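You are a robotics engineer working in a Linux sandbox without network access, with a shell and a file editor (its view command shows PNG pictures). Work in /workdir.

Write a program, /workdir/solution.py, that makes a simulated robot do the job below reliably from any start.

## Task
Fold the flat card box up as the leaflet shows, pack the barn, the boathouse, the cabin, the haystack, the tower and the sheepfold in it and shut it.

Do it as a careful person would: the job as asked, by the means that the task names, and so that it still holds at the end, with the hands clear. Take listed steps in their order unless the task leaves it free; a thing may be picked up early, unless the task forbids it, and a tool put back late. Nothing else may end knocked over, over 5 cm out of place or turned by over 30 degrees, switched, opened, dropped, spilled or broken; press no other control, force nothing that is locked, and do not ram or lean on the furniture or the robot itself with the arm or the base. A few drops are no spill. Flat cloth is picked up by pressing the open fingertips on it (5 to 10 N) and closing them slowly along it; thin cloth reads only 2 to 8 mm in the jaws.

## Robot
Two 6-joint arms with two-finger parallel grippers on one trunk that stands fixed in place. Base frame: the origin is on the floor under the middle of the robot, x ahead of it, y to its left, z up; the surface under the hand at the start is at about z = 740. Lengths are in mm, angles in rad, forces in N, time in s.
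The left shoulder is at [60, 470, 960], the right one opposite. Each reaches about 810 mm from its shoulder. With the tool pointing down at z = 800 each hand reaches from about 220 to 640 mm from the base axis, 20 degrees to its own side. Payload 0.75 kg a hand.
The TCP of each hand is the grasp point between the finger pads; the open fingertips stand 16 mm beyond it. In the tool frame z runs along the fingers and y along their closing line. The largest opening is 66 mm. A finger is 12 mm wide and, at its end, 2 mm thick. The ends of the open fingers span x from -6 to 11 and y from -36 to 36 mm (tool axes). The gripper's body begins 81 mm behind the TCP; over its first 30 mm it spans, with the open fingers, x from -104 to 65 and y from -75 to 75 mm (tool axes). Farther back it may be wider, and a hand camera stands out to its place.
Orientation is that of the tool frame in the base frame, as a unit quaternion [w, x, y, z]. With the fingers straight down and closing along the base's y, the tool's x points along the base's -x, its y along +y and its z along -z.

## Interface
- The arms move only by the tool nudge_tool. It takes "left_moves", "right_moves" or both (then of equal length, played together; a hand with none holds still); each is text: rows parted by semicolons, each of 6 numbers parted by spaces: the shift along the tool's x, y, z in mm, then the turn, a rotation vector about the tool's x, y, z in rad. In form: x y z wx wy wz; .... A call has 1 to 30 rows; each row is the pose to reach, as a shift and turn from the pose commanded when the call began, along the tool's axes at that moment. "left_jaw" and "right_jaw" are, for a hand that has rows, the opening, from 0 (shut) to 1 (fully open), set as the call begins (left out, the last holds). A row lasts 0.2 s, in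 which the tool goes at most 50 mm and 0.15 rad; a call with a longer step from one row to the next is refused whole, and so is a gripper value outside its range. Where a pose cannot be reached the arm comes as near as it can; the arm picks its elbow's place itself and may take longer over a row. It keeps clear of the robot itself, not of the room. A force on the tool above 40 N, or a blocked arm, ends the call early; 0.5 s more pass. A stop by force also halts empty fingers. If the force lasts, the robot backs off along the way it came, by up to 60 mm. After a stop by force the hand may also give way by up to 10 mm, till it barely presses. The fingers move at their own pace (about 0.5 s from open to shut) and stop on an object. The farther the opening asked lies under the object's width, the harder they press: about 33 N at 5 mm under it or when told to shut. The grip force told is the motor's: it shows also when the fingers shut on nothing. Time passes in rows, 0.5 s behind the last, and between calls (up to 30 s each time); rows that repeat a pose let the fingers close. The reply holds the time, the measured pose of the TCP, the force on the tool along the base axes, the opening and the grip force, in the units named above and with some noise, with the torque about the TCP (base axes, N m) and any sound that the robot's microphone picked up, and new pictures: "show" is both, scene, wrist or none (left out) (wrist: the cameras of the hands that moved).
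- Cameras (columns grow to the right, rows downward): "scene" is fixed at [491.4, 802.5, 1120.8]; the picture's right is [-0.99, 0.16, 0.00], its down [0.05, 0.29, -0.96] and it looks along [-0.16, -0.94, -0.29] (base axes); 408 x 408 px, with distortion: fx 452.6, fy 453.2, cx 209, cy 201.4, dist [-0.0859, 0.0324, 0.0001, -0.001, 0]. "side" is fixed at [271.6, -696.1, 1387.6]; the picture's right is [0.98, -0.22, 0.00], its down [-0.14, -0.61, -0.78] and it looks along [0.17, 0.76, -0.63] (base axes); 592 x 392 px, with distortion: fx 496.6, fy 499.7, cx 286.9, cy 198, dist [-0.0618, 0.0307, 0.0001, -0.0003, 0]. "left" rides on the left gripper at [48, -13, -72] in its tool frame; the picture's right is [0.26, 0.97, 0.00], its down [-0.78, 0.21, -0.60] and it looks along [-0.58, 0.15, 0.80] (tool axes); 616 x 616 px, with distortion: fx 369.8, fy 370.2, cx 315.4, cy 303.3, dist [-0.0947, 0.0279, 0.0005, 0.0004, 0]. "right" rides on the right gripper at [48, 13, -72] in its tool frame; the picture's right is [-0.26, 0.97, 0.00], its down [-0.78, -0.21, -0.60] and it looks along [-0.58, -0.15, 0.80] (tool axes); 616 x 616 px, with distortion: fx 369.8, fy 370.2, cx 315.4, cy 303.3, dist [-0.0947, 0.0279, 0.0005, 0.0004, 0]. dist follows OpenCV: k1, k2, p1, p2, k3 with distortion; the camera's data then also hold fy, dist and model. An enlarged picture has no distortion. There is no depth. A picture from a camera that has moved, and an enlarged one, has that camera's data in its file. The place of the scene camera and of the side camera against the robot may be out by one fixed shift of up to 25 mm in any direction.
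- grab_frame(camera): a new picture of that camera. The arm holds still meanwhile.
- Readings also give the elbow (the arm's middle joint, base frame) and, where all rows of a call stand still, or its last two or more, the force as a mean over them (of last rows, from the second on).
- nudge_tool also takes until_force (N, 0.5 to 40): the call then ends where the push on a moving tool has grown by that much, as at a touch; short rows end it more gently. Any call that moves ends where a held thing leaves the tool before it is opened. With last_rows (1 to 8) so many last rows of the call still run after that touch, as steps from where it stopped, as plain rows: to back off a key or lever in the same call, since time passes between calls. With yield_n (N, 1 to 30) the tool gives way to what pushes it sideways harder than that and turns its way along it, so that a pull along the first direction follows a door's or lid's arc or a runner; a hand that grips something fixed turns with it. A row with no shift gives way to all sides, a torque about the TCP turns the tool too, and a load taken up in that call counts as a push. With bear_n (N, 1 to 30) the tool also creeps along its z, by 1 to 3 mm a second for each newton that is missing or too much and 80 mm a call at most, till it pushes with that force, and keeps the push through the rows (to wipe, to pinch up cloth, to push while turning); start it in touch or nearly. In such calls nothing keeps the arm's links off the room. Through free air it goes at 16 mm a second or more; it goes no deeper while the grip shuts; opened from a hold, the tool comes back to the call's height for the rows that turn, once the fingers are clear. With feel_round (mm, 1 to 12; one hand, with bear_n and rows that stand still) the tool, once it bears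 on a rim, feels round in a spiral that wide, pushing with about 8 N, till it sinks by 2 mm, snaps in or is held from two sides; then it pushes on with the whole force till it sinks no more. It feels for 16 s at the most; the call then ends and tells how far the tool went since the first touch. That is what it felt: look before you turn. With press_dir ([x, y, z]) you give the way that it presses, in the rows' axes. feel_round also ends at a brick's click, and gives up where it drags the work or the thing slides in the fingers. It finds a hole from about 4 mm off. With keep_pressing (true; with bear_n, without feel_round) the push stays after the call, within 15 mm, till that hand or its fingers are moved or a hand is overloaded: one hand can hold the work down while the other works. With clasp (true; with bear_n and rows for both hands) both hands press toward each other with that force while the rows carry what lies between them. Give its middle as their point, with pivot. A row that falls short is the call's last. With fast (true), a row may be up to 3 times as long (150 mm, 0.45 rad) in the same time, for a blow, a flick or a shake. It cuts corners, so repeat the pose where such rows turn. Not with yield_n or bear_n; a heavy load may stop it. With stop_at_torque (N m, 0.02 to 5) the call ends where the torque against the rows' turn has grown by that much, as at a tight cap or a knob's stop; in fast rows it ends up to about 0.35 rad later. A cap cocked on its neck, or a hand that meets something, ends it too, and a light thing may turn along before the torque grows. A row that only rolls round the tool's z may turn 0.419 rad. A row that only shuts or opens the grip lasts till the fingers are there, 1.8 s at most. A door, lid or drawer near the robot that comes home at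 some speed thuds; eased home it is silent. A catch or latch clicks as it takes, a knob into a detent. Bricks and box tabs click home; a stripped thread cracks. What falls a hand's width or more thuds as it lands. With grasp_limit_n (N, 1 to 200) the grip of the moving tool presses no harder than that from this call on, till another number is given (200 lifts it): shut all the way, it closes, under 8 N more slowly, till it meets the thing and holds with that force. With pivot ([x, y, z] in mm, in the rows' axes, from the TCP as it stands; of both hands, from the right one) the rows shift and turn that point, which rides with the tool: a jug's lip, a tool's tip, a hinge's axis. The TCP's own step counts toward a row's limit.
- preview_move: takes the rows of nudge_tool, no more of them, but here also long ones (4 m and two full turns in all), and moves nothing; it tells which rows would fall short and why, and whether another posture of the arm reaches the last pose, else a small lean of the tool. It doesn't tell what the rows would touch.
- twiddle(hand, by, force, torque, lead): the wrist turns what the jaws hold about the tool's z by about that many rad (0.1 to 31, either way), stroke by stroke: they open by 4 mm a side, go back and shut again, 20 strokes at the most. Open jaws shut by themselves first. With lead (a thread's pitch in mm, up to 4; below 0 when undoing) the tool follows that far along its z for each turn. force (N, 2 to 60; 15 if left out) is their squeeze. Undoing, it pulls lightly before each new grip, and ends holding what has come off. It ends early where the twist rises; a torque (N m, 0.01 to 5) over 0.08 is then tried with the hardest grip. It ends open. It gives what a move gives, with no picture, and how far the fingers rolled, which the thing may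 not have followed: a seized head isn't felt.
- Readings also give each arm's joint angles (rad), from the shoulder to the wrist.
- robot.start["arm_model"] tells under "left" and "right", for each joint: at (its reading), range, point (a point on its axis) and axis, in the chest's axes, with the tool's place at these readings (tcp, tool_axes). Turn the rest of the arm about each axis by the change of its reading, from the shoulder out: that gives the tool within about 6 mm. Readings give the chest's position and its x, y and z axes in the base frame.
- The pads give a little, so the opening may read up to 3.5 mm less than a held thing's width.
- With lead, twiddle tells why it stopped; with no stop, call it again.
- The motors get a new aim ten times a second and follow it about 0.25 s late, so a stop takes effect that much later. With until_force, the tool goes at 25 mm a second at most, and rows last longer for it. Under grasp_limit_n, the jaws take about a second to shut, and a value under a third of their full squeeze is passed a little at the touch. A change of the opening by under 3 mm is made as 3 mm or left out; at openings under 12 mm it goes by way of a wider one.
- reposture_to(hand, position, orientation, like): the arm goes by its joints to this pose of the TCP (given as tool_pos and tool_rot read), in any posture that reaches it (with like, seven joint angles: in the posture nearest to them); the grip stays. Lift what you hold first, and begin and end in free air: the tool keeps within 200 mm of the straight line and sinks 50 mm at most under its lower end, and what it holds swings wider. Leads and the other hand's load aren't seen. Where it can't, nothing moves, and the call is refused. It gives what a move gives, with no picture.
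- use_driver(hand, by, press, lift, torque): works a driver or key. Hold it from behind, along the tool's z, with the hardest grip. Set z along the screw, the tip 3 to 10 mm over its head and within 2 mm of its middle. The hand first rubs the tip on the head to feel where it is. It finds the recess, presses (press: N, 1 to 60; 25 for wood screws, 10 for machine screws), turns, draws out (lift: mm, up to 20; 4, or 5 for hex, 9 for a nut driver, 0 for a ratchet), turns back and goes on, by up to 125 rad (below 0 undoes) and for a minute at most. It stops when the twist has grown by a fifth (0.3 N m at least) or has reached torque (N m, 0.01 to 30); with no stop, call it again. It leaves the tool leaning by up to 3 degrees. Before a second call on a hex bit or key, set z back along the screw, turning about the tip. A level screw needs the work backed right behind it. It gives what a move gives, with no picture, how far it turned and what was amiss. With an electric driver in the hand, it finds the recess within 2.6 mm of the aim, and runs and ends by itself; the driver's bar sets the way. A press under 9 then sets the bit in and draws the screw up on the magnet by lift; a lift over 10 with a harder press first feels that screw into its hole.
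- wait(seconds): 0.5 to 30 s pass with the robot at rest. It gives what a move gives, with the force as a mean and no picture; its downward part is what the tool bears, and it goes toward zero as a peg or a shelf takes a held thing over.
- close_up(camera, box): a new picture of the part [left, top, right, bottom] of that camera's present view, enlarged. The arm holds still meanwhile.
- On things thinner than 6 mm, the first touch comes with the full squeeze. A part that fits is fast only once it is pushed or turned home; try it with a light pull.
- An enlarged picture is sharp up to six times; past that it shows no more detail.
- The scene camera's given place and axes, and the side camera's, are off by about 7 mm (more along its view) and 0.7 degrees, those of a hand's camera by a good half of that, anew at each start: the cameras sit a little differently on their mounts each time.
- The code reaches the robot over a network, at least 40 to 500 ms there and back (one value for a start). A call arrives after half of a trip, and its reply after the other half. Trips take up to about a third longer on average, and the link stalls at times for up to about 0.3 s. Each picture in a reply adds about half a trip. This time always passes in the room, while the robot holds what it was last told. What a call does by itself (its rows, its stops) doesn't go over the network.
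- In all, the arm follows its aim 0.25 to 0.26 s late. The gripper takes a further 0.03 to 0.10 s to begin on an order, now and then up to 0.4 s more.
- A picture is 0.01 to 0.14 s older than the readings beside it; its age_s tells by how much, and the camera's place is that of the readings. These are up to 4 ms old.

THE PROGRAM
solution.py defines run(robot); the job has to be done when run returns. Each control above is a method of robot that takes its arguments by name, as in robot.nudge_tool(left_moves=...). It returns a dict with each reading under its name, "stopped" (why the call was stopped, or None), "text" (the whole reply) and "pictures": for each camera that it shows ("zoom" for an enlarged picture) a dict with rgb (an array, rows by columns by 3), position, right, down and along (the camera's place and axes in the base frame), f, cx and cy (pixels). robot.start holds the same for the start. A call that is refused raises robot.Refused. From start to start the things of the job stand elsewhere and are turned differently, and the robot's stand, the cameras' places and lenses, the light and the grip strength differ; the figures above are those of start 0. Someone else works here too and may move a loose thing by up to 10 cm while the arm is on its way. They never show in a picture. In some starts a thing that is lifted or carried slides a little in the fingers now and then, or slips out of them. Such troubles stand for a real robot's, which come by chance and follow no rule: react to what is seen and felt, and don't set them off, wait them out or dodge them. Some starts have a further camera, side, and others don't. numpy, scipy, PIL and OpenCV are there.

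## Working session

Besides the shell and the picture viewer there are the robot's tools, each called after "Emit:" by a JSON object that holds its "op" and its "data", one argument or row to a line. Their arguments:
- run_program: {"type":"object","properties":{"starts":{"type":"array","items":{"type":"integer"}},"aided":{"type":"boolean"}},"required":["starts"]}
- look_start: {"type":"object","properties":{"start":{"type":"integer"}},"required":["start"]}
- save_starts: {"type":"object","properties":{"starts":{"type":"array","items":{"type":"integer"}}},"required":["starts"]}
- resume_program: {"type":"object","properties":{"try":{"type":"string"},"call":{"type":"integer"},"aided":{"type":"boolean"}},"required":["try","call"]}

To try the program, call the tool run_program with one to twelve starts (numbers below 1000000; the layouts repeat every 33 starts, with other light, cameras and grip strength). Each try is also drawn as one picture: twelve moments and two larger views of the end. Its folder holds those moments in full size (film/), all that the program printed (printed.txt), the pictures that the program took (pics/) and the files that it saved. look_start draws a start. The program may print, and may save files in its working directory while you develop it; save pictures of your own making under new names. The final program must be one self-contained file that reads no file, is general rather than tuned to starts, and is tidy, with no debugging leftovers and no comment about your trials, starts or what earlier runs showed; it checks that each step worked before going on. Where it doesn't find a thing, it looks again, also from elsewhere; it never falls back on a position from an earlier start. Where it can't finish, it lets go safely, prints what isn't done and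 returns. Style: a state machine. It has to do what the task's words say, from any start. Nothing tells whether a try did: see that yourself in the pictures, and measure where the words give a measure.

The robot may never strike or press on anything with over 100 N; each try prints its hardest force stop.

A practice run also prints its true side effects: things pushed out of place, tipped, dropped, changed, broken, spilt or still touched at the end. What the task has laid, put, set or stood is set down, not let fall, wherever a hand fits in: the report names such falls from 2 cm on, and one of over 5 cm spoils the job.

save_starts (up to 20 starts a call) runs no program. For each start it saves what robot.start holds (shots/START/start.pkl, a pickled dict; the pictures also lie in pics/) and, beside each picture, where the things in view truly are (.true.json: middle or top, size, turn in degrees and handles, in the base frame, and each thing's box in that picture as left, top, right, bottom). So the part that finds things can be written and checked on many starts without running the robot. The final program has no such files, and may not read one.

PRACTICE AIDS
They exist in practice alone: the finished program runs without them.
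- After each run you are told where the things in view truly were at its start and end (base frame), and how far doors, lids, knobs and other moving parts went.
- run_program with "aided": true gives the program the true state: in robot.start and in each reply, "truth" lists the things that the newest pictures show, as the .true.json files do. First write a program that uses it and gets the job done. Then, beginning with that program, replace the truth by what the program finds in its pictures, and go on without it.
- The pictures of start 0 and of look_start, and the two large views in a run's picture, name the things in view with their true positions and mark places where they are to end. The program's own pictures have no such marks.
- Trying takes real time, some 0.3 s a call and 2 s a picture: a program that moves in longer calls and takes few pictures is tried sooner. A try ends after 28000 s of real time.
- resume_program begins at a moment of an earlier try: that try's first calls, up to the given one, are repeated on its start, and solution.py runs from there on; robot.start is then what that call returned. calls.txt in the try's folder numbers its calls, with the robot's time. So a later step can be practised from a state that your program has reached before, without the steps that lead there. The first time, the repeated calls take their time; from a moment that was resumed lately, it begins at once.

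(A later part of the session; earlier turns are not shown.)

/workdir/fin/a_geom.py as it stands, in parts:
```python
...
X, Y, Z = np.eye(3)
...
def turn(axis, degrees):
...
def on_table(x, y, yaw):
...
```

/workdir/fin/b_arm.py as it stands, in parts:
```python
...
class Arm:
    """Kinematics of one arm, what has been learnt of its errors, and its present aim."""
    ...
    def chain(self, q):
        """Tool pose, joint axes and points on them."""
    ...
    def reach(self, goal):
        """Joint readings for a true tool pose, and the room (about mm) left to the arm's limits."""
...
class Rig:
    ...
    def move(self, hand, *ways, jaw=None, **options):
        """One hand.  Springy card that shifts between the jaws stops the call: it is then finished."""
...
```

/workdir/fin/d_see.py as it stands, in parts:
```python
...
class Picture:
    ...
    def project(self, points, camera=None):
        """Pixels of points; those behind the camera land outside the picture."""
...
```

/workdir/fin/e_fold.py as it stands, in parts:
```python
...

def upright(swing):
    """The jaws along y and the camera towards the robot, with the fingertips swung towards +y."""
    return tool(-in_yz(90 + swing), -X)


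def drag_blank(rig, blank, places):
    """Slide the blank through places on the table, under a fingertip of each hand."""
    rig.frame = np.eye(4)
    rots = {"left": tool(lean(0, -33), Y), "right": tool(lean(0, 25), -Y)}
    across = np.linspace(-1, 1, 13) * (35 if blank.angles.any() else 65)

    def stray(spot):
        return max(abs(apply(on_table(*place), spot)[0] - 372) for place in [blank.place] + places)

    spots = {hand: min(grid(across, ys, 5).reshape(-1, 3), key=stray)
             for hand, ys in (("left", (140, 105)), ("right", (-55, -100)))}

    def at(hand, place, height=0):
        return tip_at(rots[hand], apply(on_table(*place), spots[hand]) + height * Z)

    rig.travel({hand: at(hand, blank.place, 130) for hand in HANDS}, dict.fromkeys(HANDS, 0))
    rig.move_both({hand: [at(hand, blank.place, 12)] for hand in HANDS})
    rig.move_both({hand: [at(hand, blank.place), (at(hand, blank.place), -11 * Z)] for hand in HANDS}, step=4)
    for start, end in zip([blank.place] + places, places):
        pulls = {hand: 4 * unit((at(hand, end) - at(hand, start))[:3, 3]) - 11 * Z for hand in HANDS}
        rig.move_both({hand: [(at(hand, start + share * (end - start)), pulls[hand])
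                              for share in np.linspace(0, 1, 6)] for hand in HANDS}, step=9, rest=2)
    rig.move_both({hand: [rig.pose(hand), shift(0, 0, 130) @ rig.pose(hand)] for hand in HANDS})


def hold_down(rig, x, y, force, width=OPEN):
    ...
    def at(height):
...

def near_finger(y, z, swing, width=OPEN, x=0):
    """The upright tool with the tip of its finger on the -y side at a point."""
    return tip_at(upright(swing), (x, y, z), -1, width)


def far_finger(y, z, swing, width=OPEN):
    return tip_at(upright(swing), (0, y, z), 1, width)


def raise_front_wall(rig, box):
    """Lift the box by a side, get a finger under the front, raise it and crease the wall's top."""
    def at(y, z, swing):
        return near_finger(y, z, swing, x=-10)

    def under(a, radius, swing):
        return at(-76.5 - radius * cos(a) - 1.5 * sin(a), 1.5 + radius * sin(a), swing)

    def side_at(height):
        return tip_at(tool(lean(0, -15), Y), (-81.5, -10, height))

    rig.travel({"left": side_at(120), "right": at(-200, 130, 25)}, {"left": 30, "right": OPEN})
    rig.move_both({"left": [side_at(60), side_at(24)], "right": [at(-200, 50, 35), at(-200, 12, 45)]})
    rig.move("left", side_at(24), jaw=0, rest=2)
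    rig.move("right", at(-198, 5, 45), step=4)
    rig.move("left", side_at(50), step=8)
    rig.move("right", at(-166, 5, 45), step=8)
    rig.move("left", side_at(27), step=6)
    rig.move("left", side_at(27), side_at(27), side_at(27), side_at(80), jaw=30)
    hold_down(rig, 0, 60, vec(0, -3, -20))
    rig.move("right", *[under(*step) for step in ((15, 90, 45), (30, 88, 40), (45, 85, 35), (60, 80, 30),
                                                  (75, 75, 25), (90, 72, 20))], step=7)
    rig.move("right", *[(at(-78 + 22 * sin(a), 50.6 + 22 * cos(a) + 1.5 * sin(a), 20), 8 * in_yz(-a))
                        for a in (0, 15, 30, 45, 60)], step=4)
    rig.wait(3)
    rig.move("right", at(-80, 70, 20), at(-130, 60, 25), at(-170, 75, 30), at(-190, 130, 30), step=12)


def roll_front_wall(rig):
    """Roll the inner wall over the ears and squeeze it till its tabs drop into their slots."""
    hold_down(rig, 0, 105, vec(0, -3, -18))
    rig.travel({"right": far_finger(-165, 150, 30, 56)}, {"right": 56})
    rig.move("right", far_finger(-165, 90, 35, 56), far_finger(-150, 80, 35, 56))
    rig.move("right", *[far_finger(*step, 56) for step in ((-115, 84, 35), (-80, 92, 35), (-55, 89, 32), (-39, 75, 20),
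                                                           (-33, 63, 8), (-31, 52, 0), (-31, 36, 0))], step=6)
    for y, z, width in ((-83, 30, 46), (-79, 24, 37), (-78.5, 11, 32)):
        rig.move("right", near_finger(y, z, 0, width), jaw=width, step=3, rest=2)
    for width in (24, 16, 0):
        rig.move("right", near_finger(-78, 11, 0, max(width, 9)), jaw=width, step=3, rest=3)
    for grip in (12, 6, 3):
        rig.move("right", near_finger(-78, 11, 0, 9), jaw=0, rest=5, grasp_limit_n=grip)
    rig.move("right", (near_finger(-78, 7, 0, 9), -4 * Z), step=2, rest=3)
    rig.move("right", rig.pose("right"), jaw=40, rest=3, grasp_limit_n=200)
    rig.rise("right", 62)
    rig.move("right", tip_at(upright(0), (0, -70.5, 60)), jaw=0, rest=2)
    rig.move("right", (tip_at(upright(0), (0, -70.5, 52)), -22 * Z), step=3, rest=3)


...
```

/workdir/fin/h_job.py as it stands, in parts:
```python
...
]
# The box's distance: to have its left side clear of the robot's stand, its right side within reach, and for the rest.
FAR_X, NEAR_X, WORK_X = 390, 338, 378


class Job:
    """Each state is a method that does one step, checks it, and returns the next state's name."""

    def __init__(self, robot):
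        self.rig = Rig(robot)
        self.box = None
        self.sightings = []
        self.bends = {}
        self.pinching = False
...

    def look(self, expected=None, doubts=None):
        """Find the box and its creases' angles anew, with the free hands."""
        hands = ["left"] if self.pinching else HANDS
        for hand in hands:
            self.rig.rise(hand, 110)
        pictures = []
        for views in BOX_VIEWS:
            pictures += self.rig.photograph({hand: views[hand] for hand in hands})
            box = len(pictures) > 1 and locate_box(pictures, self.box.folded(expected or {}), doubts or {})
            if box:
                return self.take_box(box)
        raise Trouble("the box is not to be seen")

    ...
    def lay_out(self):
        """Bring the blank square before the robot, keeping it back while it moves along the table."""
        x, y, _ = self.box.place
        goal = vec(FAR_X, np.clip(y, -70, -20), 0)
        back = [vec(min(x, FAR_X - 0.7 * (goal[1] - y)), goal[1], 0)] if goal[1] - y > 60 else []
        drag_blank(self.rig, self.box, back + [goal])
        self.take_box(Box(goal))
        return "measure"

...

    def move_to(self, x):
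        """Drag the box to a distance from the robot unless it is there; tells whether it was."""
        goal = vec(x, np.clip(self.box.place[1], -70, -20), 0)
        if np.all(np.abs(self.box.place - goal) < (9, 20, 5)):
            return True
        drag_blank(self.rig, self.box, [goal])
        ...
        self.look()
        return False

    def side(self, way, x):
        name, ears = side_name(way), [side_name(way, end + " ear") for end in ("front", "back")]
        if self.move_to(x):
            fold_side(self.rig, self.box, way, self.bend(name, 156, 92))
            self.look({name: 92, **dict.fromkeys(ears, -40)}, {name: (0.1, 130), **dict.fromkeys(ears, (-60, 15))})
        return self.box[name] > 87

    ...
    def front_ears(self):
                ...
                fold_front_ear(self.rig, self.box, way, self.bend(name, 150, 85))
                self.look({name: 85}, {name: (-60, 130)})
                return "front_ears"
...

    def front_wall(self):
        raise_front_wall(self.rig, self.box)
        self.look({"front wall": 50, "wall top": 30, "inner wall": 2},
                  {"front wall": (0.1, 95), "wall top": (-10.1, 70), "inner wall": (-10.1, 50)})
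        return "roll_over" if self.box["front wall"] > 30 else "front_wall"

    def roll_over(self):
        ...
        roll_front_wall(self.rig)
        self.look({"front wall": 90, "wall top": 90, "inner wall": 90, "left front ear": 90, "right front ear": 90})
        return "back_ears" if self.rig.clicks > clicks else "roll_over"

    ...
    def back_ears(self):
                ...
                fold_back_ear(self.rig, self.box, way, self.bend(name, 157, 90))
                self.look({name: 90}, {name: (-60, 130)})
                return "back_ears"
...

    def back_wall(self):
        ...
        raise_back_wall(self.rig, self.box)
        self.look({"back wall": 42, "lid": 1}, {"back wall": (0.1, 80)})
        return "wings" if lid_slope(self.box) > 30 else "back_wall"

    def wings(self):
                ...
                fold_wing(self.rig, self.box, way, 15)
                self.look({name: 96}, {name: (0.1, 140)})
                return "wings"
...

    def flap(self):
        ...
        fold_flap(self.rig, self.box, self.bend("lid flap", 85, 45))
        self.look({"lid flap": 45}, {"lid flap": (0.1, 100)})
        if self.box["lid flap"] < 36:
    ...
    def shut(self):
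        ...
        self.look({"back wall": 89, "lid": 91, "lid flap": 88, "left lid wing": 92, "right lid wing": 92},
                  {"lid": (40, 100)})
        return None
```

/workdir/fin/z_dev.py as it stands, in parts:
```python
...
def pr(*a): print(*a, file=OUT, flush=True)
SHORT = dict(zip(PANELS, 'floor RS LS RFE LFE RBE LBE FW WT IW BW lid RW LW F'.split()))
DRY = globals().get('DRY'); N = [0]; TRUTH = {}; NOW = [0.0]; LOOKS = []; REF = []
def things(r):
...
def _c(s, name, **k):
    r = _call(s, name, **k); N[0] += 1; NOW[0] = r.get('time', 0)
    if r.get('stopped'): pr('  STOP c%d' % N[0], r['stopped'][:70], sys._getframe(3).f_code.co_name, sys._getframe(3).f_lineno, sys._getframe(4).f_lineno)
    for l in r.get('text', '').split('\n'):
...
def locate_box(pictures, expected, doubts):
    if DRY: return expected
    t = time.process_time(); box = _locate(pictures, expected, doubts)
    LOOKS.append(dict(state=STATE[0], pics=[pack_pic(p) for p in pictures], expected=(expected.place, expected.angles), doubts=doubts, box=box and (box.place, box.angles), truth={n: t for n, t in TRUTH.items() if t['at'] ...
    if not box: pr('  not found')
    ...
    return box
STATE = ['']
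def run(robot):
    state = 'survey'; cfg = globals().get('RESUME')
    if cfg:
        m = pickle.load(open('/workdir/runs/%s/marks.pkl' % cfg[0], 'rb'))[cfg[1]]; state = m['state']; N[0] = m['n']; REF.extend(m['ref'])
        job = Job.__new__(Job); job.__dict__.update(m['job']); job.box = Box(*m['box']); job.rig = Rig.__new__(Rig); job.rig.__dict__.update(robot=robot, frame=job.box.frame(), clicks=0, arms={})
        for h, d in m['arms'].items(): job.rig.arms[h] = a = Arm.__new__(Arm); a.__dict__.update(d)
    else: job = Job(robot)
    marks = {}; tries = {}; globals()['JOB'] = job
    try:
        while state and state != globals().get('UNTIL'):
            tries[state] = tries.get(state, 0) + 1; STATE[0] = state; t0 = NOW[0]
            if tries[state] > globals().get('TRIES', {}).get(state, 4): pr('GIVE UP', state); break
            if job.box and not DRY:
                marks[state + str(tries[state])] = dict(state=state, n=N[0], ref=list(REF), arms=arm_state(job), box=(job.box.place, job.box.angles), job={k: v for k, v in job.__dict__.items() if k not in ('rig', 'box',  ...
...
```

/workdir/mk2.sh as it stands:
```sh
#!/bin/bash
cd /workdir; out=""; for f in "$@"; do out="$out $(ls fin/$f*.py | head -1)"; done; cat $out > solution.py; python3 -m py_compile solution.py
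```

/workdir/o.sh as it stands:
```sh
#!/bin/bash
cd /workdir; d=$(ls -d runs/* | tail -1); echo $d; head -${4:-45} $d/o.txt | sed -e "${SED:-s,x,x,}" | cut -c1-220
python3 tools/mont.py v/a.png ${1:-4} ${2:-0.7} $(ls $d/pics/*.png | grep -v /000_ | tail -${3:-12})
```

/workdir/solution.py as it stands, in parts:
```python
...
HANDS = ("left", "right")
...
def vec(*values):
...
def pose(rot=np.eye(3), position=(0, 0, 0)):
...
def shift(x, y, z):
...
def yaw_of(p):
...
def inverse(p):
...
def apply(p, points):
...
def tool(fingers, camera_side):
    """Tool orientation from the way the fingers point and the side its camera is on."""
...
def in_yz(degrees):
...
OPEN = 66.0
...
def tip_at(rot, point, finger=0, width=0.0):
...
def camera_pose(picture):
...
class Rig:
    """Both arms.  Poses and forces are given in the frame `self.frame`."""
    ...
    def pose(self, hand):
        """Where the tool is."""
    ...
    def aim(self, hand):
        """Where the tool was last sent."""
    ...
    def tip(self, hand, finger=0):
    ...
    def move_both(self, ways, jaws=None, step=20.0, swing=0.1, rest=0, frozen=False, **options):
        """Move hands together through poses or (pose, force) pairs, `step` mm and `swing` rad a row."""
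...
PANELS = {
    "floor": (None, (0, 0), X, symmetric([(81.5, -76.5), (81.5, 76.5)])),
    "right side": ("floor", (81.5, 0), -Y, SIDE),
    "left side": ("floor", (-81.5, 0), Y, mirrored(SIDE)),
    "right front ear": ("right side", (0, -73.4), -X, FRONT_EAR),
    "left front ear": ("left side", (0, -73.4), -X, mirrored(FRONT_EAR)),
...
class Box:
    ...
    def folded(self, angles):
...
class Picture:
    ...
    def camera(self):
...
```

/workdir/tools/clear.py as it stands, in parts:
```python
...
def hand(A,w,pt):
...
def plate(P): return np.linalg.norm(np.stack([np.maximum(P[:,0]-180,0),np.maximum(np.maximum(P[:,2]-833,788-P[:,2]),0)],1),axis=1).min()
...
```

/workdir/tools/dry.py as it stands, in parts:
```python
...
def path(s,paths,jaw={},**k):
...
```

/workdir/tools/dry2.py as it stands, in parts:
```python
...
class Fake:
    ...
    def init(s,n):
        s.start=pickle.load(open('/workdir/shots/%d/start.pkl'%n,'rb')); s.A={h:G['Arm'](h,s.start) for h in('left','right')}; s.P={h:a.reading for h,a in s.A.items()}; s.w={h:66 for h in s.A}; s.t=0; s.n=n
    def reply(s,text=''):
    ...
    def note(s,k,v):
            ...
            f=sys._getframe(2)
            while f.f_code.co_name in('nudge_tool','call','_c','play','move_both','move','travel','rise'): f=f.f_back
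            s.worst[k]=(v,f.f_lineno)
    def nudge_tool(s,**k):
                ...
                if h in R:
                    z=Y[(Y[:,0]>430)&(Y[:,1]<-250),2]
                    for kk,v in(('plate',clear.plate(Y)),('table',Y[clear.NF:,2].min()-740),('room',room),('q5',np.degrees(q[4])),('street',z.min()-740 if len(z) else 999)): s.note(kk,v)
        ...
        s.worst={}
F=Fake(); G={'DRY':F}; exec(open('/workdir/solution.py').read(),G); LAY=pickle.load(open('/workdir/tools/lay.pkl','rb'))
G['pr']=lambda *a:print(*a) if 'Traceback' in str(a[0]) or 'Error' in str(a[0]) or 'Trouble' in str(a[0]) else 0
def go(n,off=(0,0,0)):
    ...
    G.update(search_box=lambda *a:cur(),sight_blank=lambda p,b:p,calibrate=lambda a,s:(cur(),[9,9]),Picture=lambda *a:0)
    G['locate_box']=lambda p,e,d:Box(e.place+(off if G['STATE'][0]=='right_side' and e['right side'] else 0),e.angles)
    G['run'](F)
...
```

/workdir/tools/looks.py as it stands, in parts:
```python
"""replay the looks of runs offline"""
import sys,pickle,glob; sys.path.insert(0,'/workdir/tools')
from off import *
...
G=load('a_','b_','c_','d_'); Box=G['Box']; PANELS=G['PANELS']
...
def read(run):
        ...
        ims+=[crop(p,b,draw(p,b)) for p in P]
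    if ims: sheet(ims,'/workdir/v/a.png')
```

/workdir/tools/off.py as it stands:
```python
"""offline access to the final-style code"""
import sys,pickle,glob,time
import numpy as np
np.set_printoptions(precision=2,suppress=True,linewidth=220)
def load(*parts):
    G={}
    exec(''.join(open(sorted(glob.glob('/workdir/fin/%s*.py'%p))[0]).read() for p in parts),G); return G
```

```bash
cd /workdir; python3 - <<'E'
p='fin/e_fold.py'; s=open(p).read()
s=s.replace('''def upright(swing):
    """The jaws along y and the camera towards the robot, with the fingertips swung towards +y."""
    return tool(-in_yz(90 + swing), -X)
''','''def upright(swing, camera=-1):
    """The jaws along y and the fingertips swung towards +y; the camera is on the robot's side, or on the far one.

    The hand reaches out much farther on the side away from its camera.
    """
    return tool(-in_yz(90 + swing), camera * X)
''')
s=s.replace('''def near_finger(y, z, swing, width=OPEN, x=0):
    """The upright tool with the tip of its finger on the -y side at a point."""
    return tip_at(upright(swing), (x, y, z), -1, width)


def far_finger(y, z, swing, width=OPEN):
    return tip_at(upright(swing), (0, y, z), 1, width)
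''','''def near_finger(y, z, swing, width=OPEN, x=0, camera=-1):
    """The upright tool with the tip of its finger on the -y side at a point."""
    return tip_at(upright(swing, camera), (x, y, z), camera, width)


def far_finger(y, z, swing, width=OPEN, camera=-1):
    return tip_at(upright(swing, camera), (0, y, z), -camera, width)
''')
s=s.replace("return near_finger(y, z, swing, x=-10)","return near_finger(y, z, swing, x=-20, camera=1)")
s=s.replace('''                              for share in np.linspace(0, 1, 6)] for hand in HANDS}, step=9, rest=2)
''','''                              for share in np.linspace(0, 1, 6)] for hand in HANDS}, step=9, rest=2)
    lags = {hand: np.clip((at(hand, end) - rig.pose(hand))[:3, 3] * [1, 1, 0], -15, 15) for hand in HANDS}
    rig.move_both({hand: [(shift(*lags[hand]) @ at(hand, end), pulls[hand])] for hand in HANDS}, step=4, rest=2)
''')
open(p,'w').write(s)

p='fin/h_job.py'; s=open(p).read()
s=s.replace('''    def look(self, expected=None, doubts=None):
        """Find the box and its creases' angles anew, with the free hands."""''','''    def look(self, *guesses, doubts=None):
        """Find the box anew, with the free hands; each guess tells how its creases may have changed."""
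        guesses = [self.box.folded(guess) for guess in guesses or [{}]]''')
s=s.replace("locate_box(pictures, self.box.folded(expected or {}), doubts or {})","locate_box(pictures, guesses, doubts or {})")
s=s.replace("-40)}, {name: (0.1, 130)","-40)}, doubts={name: (0.1, 130)")
s=s.replace("self.look({name: 85}, {","self.look({name: 85}, doubts={").replace("self.look({name: 90}, {","self.look({name: 90}, doubts={").replace("self.look({name: 96}, {","self.look({name: 96}, doubts={")
s=s.replace('''"lid": 1}, {"back''','''"lid": 1}, doubts={"back''').replace('''45}, {"lid flap"''','''45}, doubts={"lid flap"''').replace('''                  {"lid": (40, 100)})''','''                  doubts={"lid": (40, 100)})''')
s=s.replace('''        self.look({"front wall": 50, "wall top": 30, "inner wall": 2},
                  {"front wall": (0.1, 95), "wall top": (-10.1, 70), "inner wall": (-10.1, 50)})
''','''        self.look(front(50, 30, 2), front(25, 15, 2), front(0.1, 0.1, 0.1))
''')
s=s.replace('''        self.look({"front wall": 90, "wall top": 90, "inner wall": 90, "left front ear": 90, "right front ear": 90})
''','''        self.look(front(90, 92, 87), front(48, 57, 54), front(50, 30, 2))
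''')
s=s.replace('''class Job:''','''def front(wall, top, inner):
    return {"front wall": wall, "wall top": top, "inner wall": inner}


class Job:''')
s=s.replace('''FAR_X, NEAR_X, WORK_X = 390, 338, 378''','''FAR, NEAR, WORK = (390, 5), (338, 0), (378, 0)''').replace("# The box's distance:","# The box's distance and turn:")
s=s.replace('''        goal = vec(FAR_X, np.clip(y, -70, -20), 0)
        back = [vec(min(x, FAR_X - 0.7 * (goal[1] - y)), goal[1], 0)] if goal[1] - y > 60 else []''','''        goal = self.station(*FAR)
        back = [vec(min(x, goal[0] - 0.7 * (goal[1] - y)), *goal[1:])] if goal[1] - y > 60 else []''')
s=s.replace('''    def move_to(self, x):
        """Drag the box to a distance from the robot unless it is there; tells whether it was."""
        goal = vec(x, np.clip(self.box.place[1], -70, -20), 0)
        if np.all(np.abs(self.box.place - goal) < (9, 20, 5)):''','''    def station(self, x, yaw):
        return vec(x, np.clip(self.box.place[1], -70, -25), yaw)

    def move_to(self, station):
        """Drag the box to a station unless it is there; tells whether it was."""
        goal = self.station(*station)
        if np.all(np.abs(self.box.place - goal) < (9, 15, 4)):''')
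s=s.replace("def side(self, way, x):","def side(self, way, station):").replace("self.move_to(x)","self.move_to(station)").replace("FAR_X","FAR").replace("NEAR_X","NEAR").replace("WORK_X","WORK")
open(p,'w').write(s)

p='fin/z_dev.py'; s=open(p).read()
s=s.replace("    if DRY: return expected\n","    if DRY: return expected[0]\n").replace("expected=(expected.place, expected.angles)","expected=[(e.place, e.angles) for e in expected]")
s=s.replace("STATE = ['']",'''STATE = ['']
_move = Rig.move
def spy(s, hand, tag):
    cfg = SPY[tag[0]]; cam = cfg.get('cam', 'scene'); d = s.robot.start['pictures'][cam]; C = camera_pose(d)
    l = apply(inverse(C), apply(s.frame, cfg['at'])); u, v = d['f'] * l[:2] / l[2] + [d['cx'], d['cy']]; r = cfg.get('r', 90) * d['f'] / l[2]
    H, W = d['rgb'].shape[:2]; rp = s.robot.close_up(camera=cam, box=[int(max(u - r, 0)), int(max(v - r, 0)), int(min(u + r, W)), int(min(v + r, H))]); N[0] += 1
    T = things(rp); t = T.get('flat card box'); a = s.arms[hand]
    where = t and np.r_[apply(inverse(s.frame), np.array(t['centre']) + np.r_[REF[0][:2], 0])[:2], t['yaw'] + REF[0][2] - yaw_of(s.frame)]
    pr(' c%d @%d' % (N[0], tag[1]), hand[0], 'w%.1f' % a.width, s.tip(hand, -1), s.tip(hand, 1)[1:], 'lag', (s.aim(hand) - s.pose(hand))[:3, 3], 'box', where, ' '.join('%s %.0f' % (SHORT[n], T[n]['now']) for n in PANELS if n in T and SHORT[n] in cfg['show'].split()))
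def _m(s, hand, *ways, **k):
    out = _move(s, hand, *ways, **k); f = sys._getframe(1)
    if f.f_code.co_name in globals().get('SPY', {}) and not DRY: spy(s, hand, (f.f_code.co_name, f.f_lineno))
    return out
Rig.move = _m''')
s=s.replace("sys._getframe(3).f_code.co_name, sys._getframe(3).f_lineno, sys._getframe(4).f_lineno)","*[x.lineno for x in traceback.extract_stack() if x.name not in ('_c', 'play', 'move_both', 'move', '_m') and x.filename.endswith('solution.py')][-1:])").replace("r['stopped'][:70]","r['stopped'][11:55]")
open(p,'w').write(s)
E
sed -i "s/Box(e.place+(off if G\['STATE'\]\[0\]=='right_side' and e\['right side'\] else 0),e.angles)/Box(e[0].place+(off if G['STATE'][0]=='right_side' and e[0]['right side'] else 0),e[0].angles)/; s/'travel','rise'/'travel','rise','_m'/" tools/dry2.py
cat > fin/g1.py <<'E'
RESUME=('056_start0','roll_over1'); UNTIL='back_ears'; TRIES={'roll_over':1}
SPY={'roll_front_wall':dict(at=(0,-70,40),r=110,cam='side',show='FW WT IW RFE LFE RS LS')}
E
./mk2.sh a_ b_ c_ d_ e_ h_ z_; python3 tools/dry2.py 13 | grep -E "left_side|front_wall|roll"; ./mk2.sh a_ b_ c_ d_ e_ h_ z_ g1; ls shots/0/pics shots/19/pics
```

```text
left_side   t 139 -jump -10@396 hands 1@888 plate 7@884 q5 32@854 room 33@886 table -20@1220
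  File "<string>", line 1309, in front_wall
  File "<string>", line 965, in raise_front_wall
shots/0/pics:
000_left.json
000_left.png
000_left.true.json
000_right.json
000_right.png
000_right.true.json
000_scene.json
000_scene.png
000_scene.true.json
000_side.json
000_side.png
000_side.true.json

shots/19/pics:
000_left.json
000_left.png
000_left.true.json
000_right.json
000_right.png
000_right.true.json
000_scene.json
000_scene.png
000_scene.true.json
000_side.json
000_side.png
000_side.true.json
```

```bash
cd /workdir; cat > /tmp/t.py <<'E'
import sys; sys.path.insert(0,'/workdir/tools')
from looks import *
LAY=pickle.load(open('/workdir/tools/lay.pkl','rb')); T=[]
for n in range(33):
    S=pickle.load(open('/workdir/shots/%d/start.pkl'%n,'rb')); d=S['pictures']['right']; p=G['Picture'].__new__(G['Picture']); p.data=d
    g=G['grid'](np.arange(380,640,2.),np.arange(-130,-470,-2.),740); px=p.project(g,G['camera_pose'](d)).astype(np.float32); im=cv2.remap(d['rgb'][...,::-1].copy(),px,None,cv2.INTER_LINEAR)
    im[:,25]=(0,255,0); im[50]=im[85]=(0,255,0); cv2.putText(im,'%d:%d'%(n,np.clip(LAY[n]['flat card box']['centre'][1],-70,-25)),(28,14),0,0.45,(0,0,255),1); T.append(np.pad(im,((0,2),(0,2),(0,0))))
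cv2.imwrite('/workdir/v/a.png',np.vstack([np.hstack(T[i:i+11]) for i in (0,11,22)]))
E
python3 /tmp/t.py
```

```text
(no output)
```

View /workdir/v/a.png

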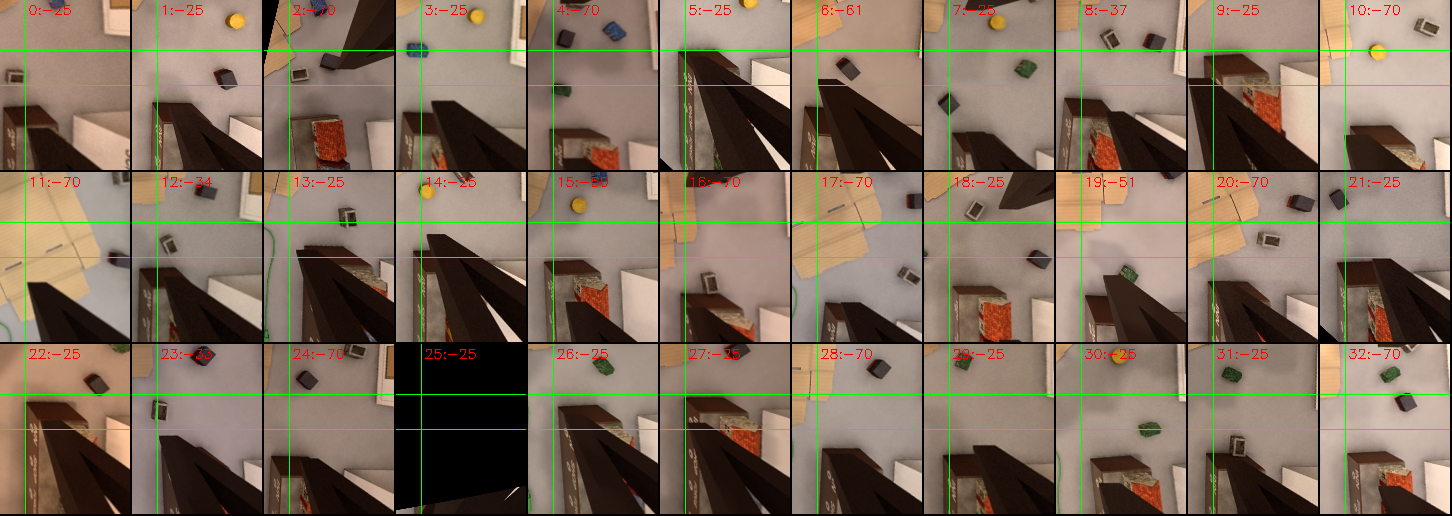

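```bash
cd /workdir; python3 - <<'E'
p='fin/e_fold.py'; s=open(p).read()
s=s.replace('''def upright(swing, camera=-1):
    """The jaws along y and the fingertips swung towards +y; the camera is on the robot's side, or on the far one.

    The hand reaches out much farther on the side away from its camera.
    """
    return tool(-in_yz(90 + swing), camera * X)
''','''def upright(swing):
    """The jaws along y and the camera towards the robot, with the fingertips swung towards +y."""
    return tool(-in_yz(90 + swing), -X)
''')
s=s.replace('''def near_finger(y, z, swing, width=OPEN, x=0, camera=-1):
    """The upright tool with the tip of its finger on the -y side at a point."""
    return tip_at(upright(swing, camera), (x, y, z), camera, width)


def far_finger(y, z, swing, width=OPEN, camera=-1):
    return tip_at(upright(swing, camera), (0, y, z), -camera, width)
''','''def near_finger(y, z, swing, width=OPEN):
    """The upright tool with the tip of its finger on the -y side at a point."""
    return tip_at(upright(swing), (0, y, z), -1, width)


def far_finger(y, z, swing, width=OPEN):
    return tip_at(upright(swing), (0, y, z), 1, width)
''')
s=s.replace('''    def at(y, z, swing):
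        return near_finger(y, z, swing, x=-20, camera=1)
''','''    def at(y, z, swing):
        """While it leans low, the hand keeps to the robot's side, away from what stands on the table."""
        skew = np.clip(4.5 * (swing - 35), 0, 45)
        return tip_at(turn(Z, -skew) @ upright(swing), (-15, y, z), -1, OPEN)
''')
s=s.replace('''"right": at(-200, 130, 25)}''','''"right": at(-200, 130, 45)}''').replace("[at(-200, 50, 35), at(-200, 12, 45)]","[at(-200, 50, 45), at(-200, 12, 45)]")
open(p,'w').write(s)
p='tools/dry2.py'; s=open(p).read()
s=s.replace("z=Y[(Y[:,0]>430)&(Y[:,1]<-250),2]","z=Y[(Y[:,0]>405)&(Y[:,1]<-235),2]")
open(p,'w').write(s)
E
./mk2.sh a_ b_ c_ d_ e_ h_ z_; python3 tools/dry2.py 13 | grep -E "street|front_wall|File"; ./mk2.sh a_ b_ c_ d_ e_ h_ z_ g1; python3 -c "
import pickle
for r in (0,19):
    m=pickle.load(open('runs/056_start%d/marks.pkl'%r,'rb')); print({k:v['n'] for k,v in m.items()})"
```

```text
survey      t  17 -jump -13@396 hands 62@396 plate 69@396 q5 51@396 room 12@396 street 243@396 table 218@396
lay_out     t  38 -jump -7@829 hands 74@838 plate 74@831 q5 27@834 room 38@829 street 263@829 table 24@838
measure     t  78 -jump -11@396 hands 53@396 plate 46@396 q5 11@396 room 37@396 street 140@396 table 74@396
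left_side   t 139 -jump -10@396 hands 1@885 plate 7@881 q5 32@851 room 33@883 street 316@396 table -20@1219
front_ears  t 325 -jump -11@847 hands 14@935 plate 14@930 q5 29@1219 room 52@930 street 303@929 table 7@1219
front_wall  t 370 -jump -33@964 hands 10@974 plate 35@964 q5 7@963 room -2@968 street 93@968 table 2@1219
roll_over   t 425 -jump -11@847 hands 48@985 plate 107@1219 q5 28@1219 room 82@994 street 67@984 table 8@1219
shut        t 695 -jump -13@1154 hands 24@1166 plate 125@1147 q5 32@1149 room 39@1154 street 11@1147 table 1@1147
{'lay_out1': 7, 'measure1': 13, 'left_side1': 29, 'left_side2': 39, 'right_side1': 64, 'right_side2': 73, 'front_ears1': 100, 'front_ears2': 109, 'front_ears3': 125, 'front_ears4': 141, 'front_wall1': 141, 'roll_over1': 161, 'roll_over2': 190, 'roll_over3': 224, 'roll_over4': 258}
{'lay_out1': 6, 'measure1': 11, 'left_side1': 27, 'right_side1': 53, 'right_side2': 62, 'front_ears1': 89, 'front_ears2': 98, 'front_ears3': 114, 'front_ears4': 130, 'front_wall1': 130, 'roll_over1': 150, 'back_ears1': 179, 'back_ears2': 193, 'back_ears3': 203, 'back_wall1': 203, 'wings1': 216, 'wings2': 238, 'wings3': 262, 'flap1': 262, 'pack1': 281, 'shut1': 281}
```

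Emit:
{"op": "resume_program", "data": {
  "try": "056_start0",
  "call": 161,
  "aided": true
}}

```text
start 0: the program ran to its end; ended at 421 s after 6 calls; force stops 0; side effects: post box back is still touched; picture: runs/057_start0/film.png
truly, at the start (base frame, mm): flat card box middle [306.0, -4.0, 741.0], turned 26.0 degrees; barn middle [461.0, 165.0, 752.0], turned 174.0 degrees; flat card box inside top [305.0, -3.0, 743.0], turned 26.0 degrees; boathouse middle [525.0, -130.0, 752.0], turned 114.0 degrees; cabin middle [565.0, 200.0, 751.0], turned 87.0 degrees; haystack middle [512.0, 82.0, 752.0], turned 174.0 degrees; tower middle [565.0, -45.0, 751.0], turned 71.0 degrees; sheepfold middle [441.0, -287.0, 748.0], turned 175.0 degrees; flat card box back wall middle [261.0, 87.0, 741.0], turned to -0.0 degrees (shut 90.0, open 0.0); flat card box wall top middle [363.0, -120.0, 741.0], turned to -0.0 degrees (shut 90.0, open 0.0); flat card box inner wall middle [375.0, -144.0, 741.0], turned to -0.0 degrees (shut 90.0, open 0.0); flat card box front wall middle [351.0, -95.0, 741.0], turned to -0.0 degrees (shut 90.0, open 0.0); flat card box left front ear middle [256.0, -143.0, 741.0], turned to -0.0 degrees (shut 90.0, open 0.0); flat card box lid middle [218.0, 173.0, 741.0], turned to -0.0 degrees (shut 90.0, open 0.0); flat card box right back ear middle [356.0, 133.0, 741.0], turned to 0.0 degrees (shut 90.0, open 0.0); flat card box right lid wing middle [302.0, 218.0, 741.0], turned to 0.0 degrees (shut 90.0, open 0.0)
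truly, at the end (base frame, mm): flat card box middle [380.0, -38.0, 741.0], turned 2.0 degrees; barn middle [515.0, 142.0, 752.0], turned 155.0 degrees; flat card box inside top [380.0, -36.0, 743.0], turned 2.0 degrees; boathouse middle [538.0, -136.0, 752.0], turned 109.0 degrees; cabin middle [565.0, 200.0, 751.0], turned 87.0 degrees; haystack middle [526.0, 82.0, 752.0], turned -178.0 degrees; tower middle [565.0, -45.0, 751.0], turned 71.0 degrees; sheepfold middle [441.0, -287.0, 748.0], turned 175.0 degrees; flat card box back wall middle [377.0, 63.0, 741.0], turned to -0.0 degrees (shut 90.0, open 0.0); flat card box inner wall middle [383.0, -151.0, 810.0], turned to 1.5 degrees (shut 90.0, open 0.0); flat card box wall top middle [383.0, -147.0, 783.0], turned to 29.7 degrees (shut 90.0, open 0.0); flat card box lid middle [375.0, 159.0, 742.0], turned to 0.1 degrees (shut 90.0, open 0.0); flat card box left back ear middle [278.0, 54.0, 766.0], turned to -38.9 degrees (shut 90.0, open 0.0); flat card box right back ear middle [479.0, 58.0, 765.0], turned to -44.2 degrees (shut 90.0, open 0.0); flat card box front wall middle [382.0, -130.0, 760.0], turned to 50.0 degrees (shut 90.0, open 0.0); flat card box left front ear middle [329.0, -115.0, 767.0], turned to 86.0 degrees (shut 90.0, open 0.0)
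truly, parts that move: flat card box back wall turns from 90 (shut) to 0 (open) degrees: -0 at the start, -1 to 1.9 on the way, -0 at the end; flat card box wall top turns from 90 (shut) to 0 (open) degrees: -0 at the start, -0 to 57.3 on the way, 29.7 at the end; flat card box inner wall turns from 90 (shut) to 0 (open) degrees: -0 at the start, -0 to 10.9 on the way, 1.5 at the end; flat card box front wall turns from 90 (shut) to 0 (open) degrees: -0 at the start, -0.2 to 90.5 on the way, 50 at the end; flat card box left front ear turns from 90 (shut) to 0 (open) degrees: -0 at the start, -71.7 to 146.1 on the way, 86 at the end; flat card box lid turns from 90 (shut) to 0 (open) degrees: -0 at the start, -0 to 0.1 on the way, 0.1 at the end; flat card box right back ear turns from 90 (shut) to 0 (open) degrees: 0 at the start, -78.9 to 0 on the way, -44.2 at the end; flat card box right lid wing turns from 90 (shut) to 0 (open) degrees: 0 at the start, 0 to 0.1 on the way, 0.1 at the end
```

```bash
cd /workdir; cat runs/057_start0/o.txt | cut -c1-200 | tail -8; cat > /tmp/t.py <<'E'
import sys; sys.path.insert(0,'/workdir/tools')
from off import *; import clear
G=load('a_','b_','c_','d_','e_'); globals().update(G)
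A=Arm('right',pickle.load(open('/workdir/shots/13/start.pkl','rb')))
for Yb in (-25,-70):
  for skew in (0,15,25,35,45):
    for x in (-15,-45):
        P=on_table(378,Yb,0)@tip_at(turn(Z,-skew)@upright(45),(x,-200,5),-1,66); q,room=A.reach(P); H=clear.hand(P,66,A.chain(q)[2]); low=H[H[:,2]<740+105]
        print(Yb,skew,x,np.degrees(q).round(),round(room),'xmax',low[:,0].max().round(),'plate',clear.plate(H).round())
E
python3 /tmp/t.py
```

```text
    if f.f_code.co_name in globals().get('SPY', {}) and not DRY: spy(s, hand, (f.f_code.co_name, f.f_lineno))
                                                                 ~~~^^^^^^^^^^^^^^^^^^^^^^^^^^^^^^^^^^^^^^^^^
  File "solution.py", line 1414, in spy
    cfg = SPY[tag[0]]; cam = cfg.get('cam', 'scene'); d = s.robot.start['pictures'][cam]; C = camera_pose(d)
                                                          ~~~~~~~~~~~~~~~~~~~~~~~~~^^^^^
KeyError: 'side'

end c167 t420 cpu 0
-25 0 -15 [ 21.  29. 126.  84.  42. -53.] 136 xmax 486.0 plate 120.0
-25 0 -45 [ 23.  27. 132.  90.  41. -59.] 144 xmax 456.0 plate 90.0
-25 15 -15 [ 24.  27. 132. 106.  35. -61.] 145 xmax 468.0 plate 104.0
-25 15 -45 [ 26.  25. 138. 114.  35. -67.] 134 xmax 438.0 plate 74.0
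-25 25 -15 [ 27.  26. 136. 124.  32. -68.] 142 xmax 452.0 plate 96.0
-25 25 -45 [ 30.  24. 141. 132.  33. -74.] 123 xmax 422.0 plate 66.0
-25 35 -15 [ 31.  25. 138. 145.  30. -76.] 100 xmax 434.0 plate 91.0
-25 35 -45 [ 34.  23. 143. 152.  33. -81.] 73 xmax 404.0 plate 61.0
-25 45 -15 [ 35.  24. 140. 166.  29. -85.] 25 xmax 413.0 plate 80.0
-25 45 -45 [ 40.  23. 144. 173.  32. -88.] 1 xmax 383.0 plate 54.0
-70 0 -15 [ 13.  28. 128.  79.  45. -57.] 140 xmax 486.0 plate 120.0
-70 0 -45 [ 14.  26. 135.  84.  44. -62.] 145 xmax 456.0 plate 90.0
-70 15 -15 [ 15.  26. 135. 100.  38. -63.] 143 xmax 468.0 plate 104.0
-70 15 -45 [ 17.  24. 141. 107.  39. -69.] 122 xmax 438.0 plate 74.0
-70 25 -15 [ 18.  24. 139. 117.  35. -69.] 130 xmax 452.0 plate 96.0
-70 25 -45 [ 20.  23. 145. 124.  37. -75.] 109 xmax 422.0 plate 66.0
-70 35 -15 [ 22.  23. 142. 136.  34. -76.] 119 xmax 434.0 plate 91.0
-70 35 -45 [ 25.  22. 148. 143.  36. -81.] 99 xmax 404.0 plate 61.0
-70 45 -15 [ 27.  23. 144. 156.  33. -83.] 61 xmax 413.0 plate 80.0
-70 45 -45 [ 30.  21. 150. 162.  36. -86.] 38 xmax 383.0 plate 54.0
```

```bash
cd /workdir; python3 - <<'E'
p='fin/e_fold.py'; s=open(p).read()
s=s.replace('''        skew = np.clip(4.5 * (swing - 35), 0, 45)
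        return tip_at(turn(Z, -skew) @ upright(swing), (-15, y, z), -1, OPEN)
''','''        low = np.clip((swing - 35) / 10, 0, 1)
        return tip_at(turn(Z, -28 * low) @ upright(swing), (-10 - 35 * low, y, z), -1, OPEN)
''')
s=s.replace('''"right": at(-200, 130, 45)}''','''"right": at(-200, 130, 25)}''').replace("[at(-200, 50, 45), at(-200, 12, 45)]","[at(-200, 50, 35), at(-200, 12, 45)]")
open(p,'w').write(s)
p='fin/z_dev.py'; s=open(p).read()
s=s.replace("d = s.robot.start['pictures'][cam]; C = camera_pose(d)","\n    if cam not in CAMS: CAMS[cam] = s.robot.grab_frame(camera=cam)['pictures'][cam]; N[0] += 1\n    d = CAMS[cam]; C = camera_pose(d)").replace("_move = Rig.move","_move = Rig.move; CAMS = {}")
open(p,'w').write(s)
E
./mk2.sh a_ b_ c_ d_ e_ h_ z_; python3 tools/dry2.py 13 | grep -E "front_wall|File"; ./mk2.sh a_ b_ c_ d_ e_ h_ z_ g1
```

```text
front_wall  t 371 -jump -15@964 hands 10@974 plate 35@964 q5 24@972 room 79@964 street 78@968 table 2@1219
```

Emit:
{"op": "resume_program", "data": {
  "try": "056_start0",
  "call": 161,
  "aided": true
}}

```text
start 0: the program ran to its end; ended at 470 s after 45 calls; force stops 0; side effects: none; picture: runs/058_start0/film.png
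truly, at the start (base frame, mm): flat card box middle [306.0, -4.0, 741.0], turned 26.0 degrees; barn middle [461.0, 165.0, 752.0], turned 174.0 degrees; flat card box inside top [305.0, -3.0, 743.0], turned 26.0 degrees; boathouse middle [525.0, -130.0, 752.0], turned 114.0 degrees; cabin middle [565.0, 200.0, 751.0], turned 87.0 degrees; haystack middle [512.0, 82.0, 752.0], turned 174.0 degrees; tower middle [565.0, -45.0, 751.0], turned 71.0 degrees; sheepfold middle [441.0, -287.0, 748.0], turned 175.0 degrees; flat card box back wall middle [261.0, 87.0, 741.0], turned to -0.0 degrees (shut 90.0, open 0.0); flat card box wall top middle [363.0, -120.0, 741.0], turned to -0.0 degrees (shut 90.0, open 0.0); flat card box inner wall middle [375.0, -144.0, 741.0], turned to -0.0 degrees (shut 90.0, open 0.0); flat card box front wall middle [351.0, -95.0, 741.0], turned to -0.0 degrees (shut 90.0, open 0.0); flat card box left front ear middle [256.0, -143.0, 741.0], turned to -0.0 degrees (shut 90.0, open 0.0); flat card box lid middle [218.0, 173.0, 741.0], turned to -0.0 degrees (shut 90.0, open 0.0); flat card box right back ear middle [356.0, 133.0, 741.0], turned to 0.0 degrees (shut 90.0, open 0.0); flat card box right lid wing middle [302.0, 218.0, 741.0], turned to 0.0 degrees (shut 90.0, open 0.0)
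truly, at the end (base frame, mm): flat card box middle [379.0, -38.0, 742.0], turned 1.0 degrees; barn middle [515.0, 142.0, 752.0], turned 155.0 degrees; flat card box inside top [379.0, -36.0, 743.0], turned 1.0 degrees; boathouse middle [538.0, -136.0, 752.0], turned 109.0 degrees; cabin middle [565.0, 200.0, 751.0], turned 87.0 degrees; haystack middle [526.0, 82.0, 752.0], turned -178.0 degrees; tower middle [565.0, -45.0, 751.0], turned 71.0 degrees; sheepfold middle [441.0, -287.0, 748.0], turned 175.0 degrees; flat card box inner wall middle [381.0, -119.0, 792.0], turned to 57.2 degrees (shut 90.0, open 0.0); flat card box wall top middle [381.0, -144.0, 783.0], turned to 57.3 degrees (shut 90.0, open 0.0); flat card box left front ear middle [329.0, -113.0, 766.0], turned to 88.0 degrees (shut 90.0, open 0.0); flat card box front wall middle [381.0, -130.0, 761.0], turned to 51.5 degrees (shut 90.0, open 0.0); flat card box right front ear middle [433.0, -111.0, 766.0], turned to 87.9 degrees (shut 90.0, open 0.0); flat card box left back ear middle [278.0, 54.0, 766.0], turned to -38.9 degrees (shut 90.0, open 0.0); flat card box left side middle [298.0, -40.0, 766.0], turned to 90.8 degrees (shut 90.0, open 0.0); flat card box back wall middle [377.0, 63.0, 742.0], turned to -0.0 degrees (shut 90.0, open 0.0)
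truly, parts that move: flat card box back wall turns from 90 (shut) to 0 (open) degrees: -0 at the start, -0 to 4.8 on the way, -0 at the end; flat card box wall top turns from 90 (shut) to 0 (open) degrees: -0 at the start, -0 to 98.4 on the way, 57.3 at the end; flat card box inner wall turns from 90 (shut) to 0 (open) degrees: -0 at the start, -0 to 97.9 on the way, 57.2 at the end; flat card box front wall turns from 90 (shut) to 0 (open) degrees: -0 at the start, -0 to 90.6 on the way, 51.5 at the end; flat card box left front ear turns from 90 (shut) to 0 (open) degrees: -0 at the start, -0 to 90.1 on the way, 88 at the end; flat card box lid turns from 90 (shut) to 0 (open) degrees: -0 at the start, -0 to 0.1 on the way, 0.1 at the end; flat card box right back ear turns from 90 (shut) to 0 (open) degrees: 0 at the start, -44.2 to 0 on the way, -44.2 at the end; flat card box right lid wing turns from 90 (shut) to 0 (open) degrees: 0 at the start, 0 to 0.1 on the way, 0.1 at the end
```

```bash
cd /workdir; ./o.sh 6 0.6 18
```

```text
runs/058_start0
roll_over1 c161 t0
 c169 @984 r w55.9 [  -1.3 -195.8   48.9] [-150.2   81.2] lag [ 1.2  0.1 -1. ] box [-0.1 -1.1 -0.2] RFE 85 FW 50 WT 30 IW 2
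 c171 @985 r w55.6 [  1.7 -88.   37.9] [-32.4  37.7] lag [-1.8  1.1 -1.8] box [-0.1 -1.1 -0.2] RFE 92 LFE 90 FW 90 WT 97 IW 12
 c173 @988 r w45.5 [  1.4 -82.   33.5] [-36.5  33.5] lag [-1.4 -0.7 -3.5] box [-0.1 -1.1 -0.2] RS 90 RFE 91 LFE 90 FW 91 WT 98 IW 19
 c175 @988 r w37.2 [  1.9 -78.1  28.3] [-40.9  28.3] lag [-1.8 -1.  -4.3] box [-0.1 -1.1 -0.2] RS 90 RFE 90 LFE 90 FW 90 WT 98 IW 30
  STOP c176 row 5 (right hand): the held thing left the  988
 c179 @988 r w30.7 [  3.4 -78.4  14.6] [-47.7  14.9] lag [-3.3  0.7 -3.7] box [ 0.9 -1.2  0.8] RS 90 RFE 90 LFE 90 FW 90 WT 98 IW 51
  STOP c180 row 3 (right hand): the held thing left the  990
 c183 @990 r w21.6 [  3.9 -78.4  14.4] [-56.8  14.5] lag [-3.7  1.7 -3.4] box [ 1.  -0.2  0.8] RFE 90 LFE 90 FW 89 WT 93 IW 67
 c185 @990 r w18.7 [  3.7 -78.1  15.9] [-59.4  16.1] lag [-3.5 -1.1 -5. ] box [ 1.  -0.2  0.8] RFE 90 LFE 90 FW 89 WT 85 IW 80
 c187 @990 r w14.8 [  3.7 -77.9  17.4] [-63.1  17.6] lag [-3.5 -2.8 -6.5] box [ 1.  -0.2  0.8] RFE 90 LFE 90 FW 89 WT 75 IW 95
 c189 @992 r w14.6 [  3.7 -78.1  16.7] [-63.5  16.9] lag [-3.5 -2.5 -5.8] box [ 1.  -0.2  0.8] RFE 90 LFE 90 FW 89 WT 74 IW 97
 c191 @992 r w14.6 [  3.5 -78.5  16.1] [-63.9  16.3] lag [-3.2 -2.  -5.2] box [ 0.9 -1.2  0.8] RFE 90 LFE 90 FW 89 WT 74 IW 98
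 c193 @992 r w14.8 [  3.1 -78.8  16.4] [-64.   16.6] lag [-2.9 -1.9 -5.6] box [ 0.9 -1.2  0.8] RFE 90 LFE 90 FW 89 WT 74 IW 98
 c195 @993 r w15.1 [  2.7 -79.1  12.9] [-64.  13.] lag [-2.4 -1.7 -6. ] box [-0.1 -1.1 -0.2] RFE 90 LFE 90 FW 89 WT 74 IW 98
 c197 @994 r w40.3 [  1.7 -92.6  10.8] [-52.3  11.2] lag [0.9 0.9 1.9] box [-0.1 -1.1 -0.2] RFE 90 LFE 90 FW 88 WT 74 IW 85
 c200 @996 r w0.0 [ -1.5 -70.8  58.9] [-70.8  58.9] lag [1.5 0.3 1.1] box [-0.1 -1.1 -0.2] RFE 88 LFE 88 FW 52 WT 57 IW 57
 c202 @997 r w0.0 [ -2.6 -70.8  51.9] [-70.8  51.9] lag [2.6 0.4 0.1] box [-0.1 -1.1 -0.2] RFE 88 LFE 88 FW 52 WT 58 IW 63
  q 0.82 n 776 0.5s
  box [378.1 -38.7   1.6] [ 0.  -0.1 -0. ] RS 91 LS 91= RFE 92/88 LFE 94/88 RBE -44 LBE -38= FW 52= WT 62/57 IW 49/57
GIVE UP roll_over
end c206 t469 cpu 1
```

```bash
cd /workdir; python3 - <<'E'
p='fin/e_fold.py'; s=open(p).read()
a=s.index('    for y, z, width in ((-83, 30, 46)'); b=s.index('    rig.move("right", rig.pose("right"), jaw=40, rest=3, grasp_limit_n=200)')
s=s[:a]+'''    for y, z, width, swing in ((-83, 28, 46, 0), (-79, 18, 37, -2), (-78.5, 6, 32, -3), (-78, 6, 24, -3)):
        rig.move("right", (near_finger(y, z, swing, width), -3 * Z), jaw=width, step=3, rest=2)
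    for _ in range(4):
        squeeze(-3, 200)
        squeeze(5, 200)
        if rig.arms["right"].width < 11.5:
            break
        squeeze(-3, 4)
    squeeze(-3, 200)
    for grip in (12, 3):
        squeeze(-3, grip)
'''+s[b:]
s=s.replace('''    """Roll the inner wall over the ears and squeeze it till its tabs drop into their slots."""
''','''    """Roll the inner wall over the ears, squeeze it till its tabs are over their slots, and press them home.

    The tabs scrape over the floor; rocking the jaws forward lifts them, and rocking back lowers them.
    """
    def squeeze(swing, grip):
        rig.move("right", (near_finger(-78, 7, swing, 12), -2 * Z), jaw=0, swing=0.025, rest=4, grasp_limit_n=grip)

''')
open(p,'w').write(s)
E
sed -i "s/SPY={'roll_front_wall':\(dict.*\)}/D=\1; SPY={'roll_front_wall':D,'squeeze':D}/" fin/g1.py; cat fin/g1.py; ./mk2.sh a_ b_ c_ d_ e_ h_ z_ g1
```

```text
RESUME=('056_start0','roll_over1'); UNTIL='back_ears'; TRIES={'roll_over':1}
D=dict(at=(0,-70,40),r=110,cam='side',show='FW WT IW RFE LFE RS LS'); SPY={'roll_front_wall':D,'squeeze':D}
```

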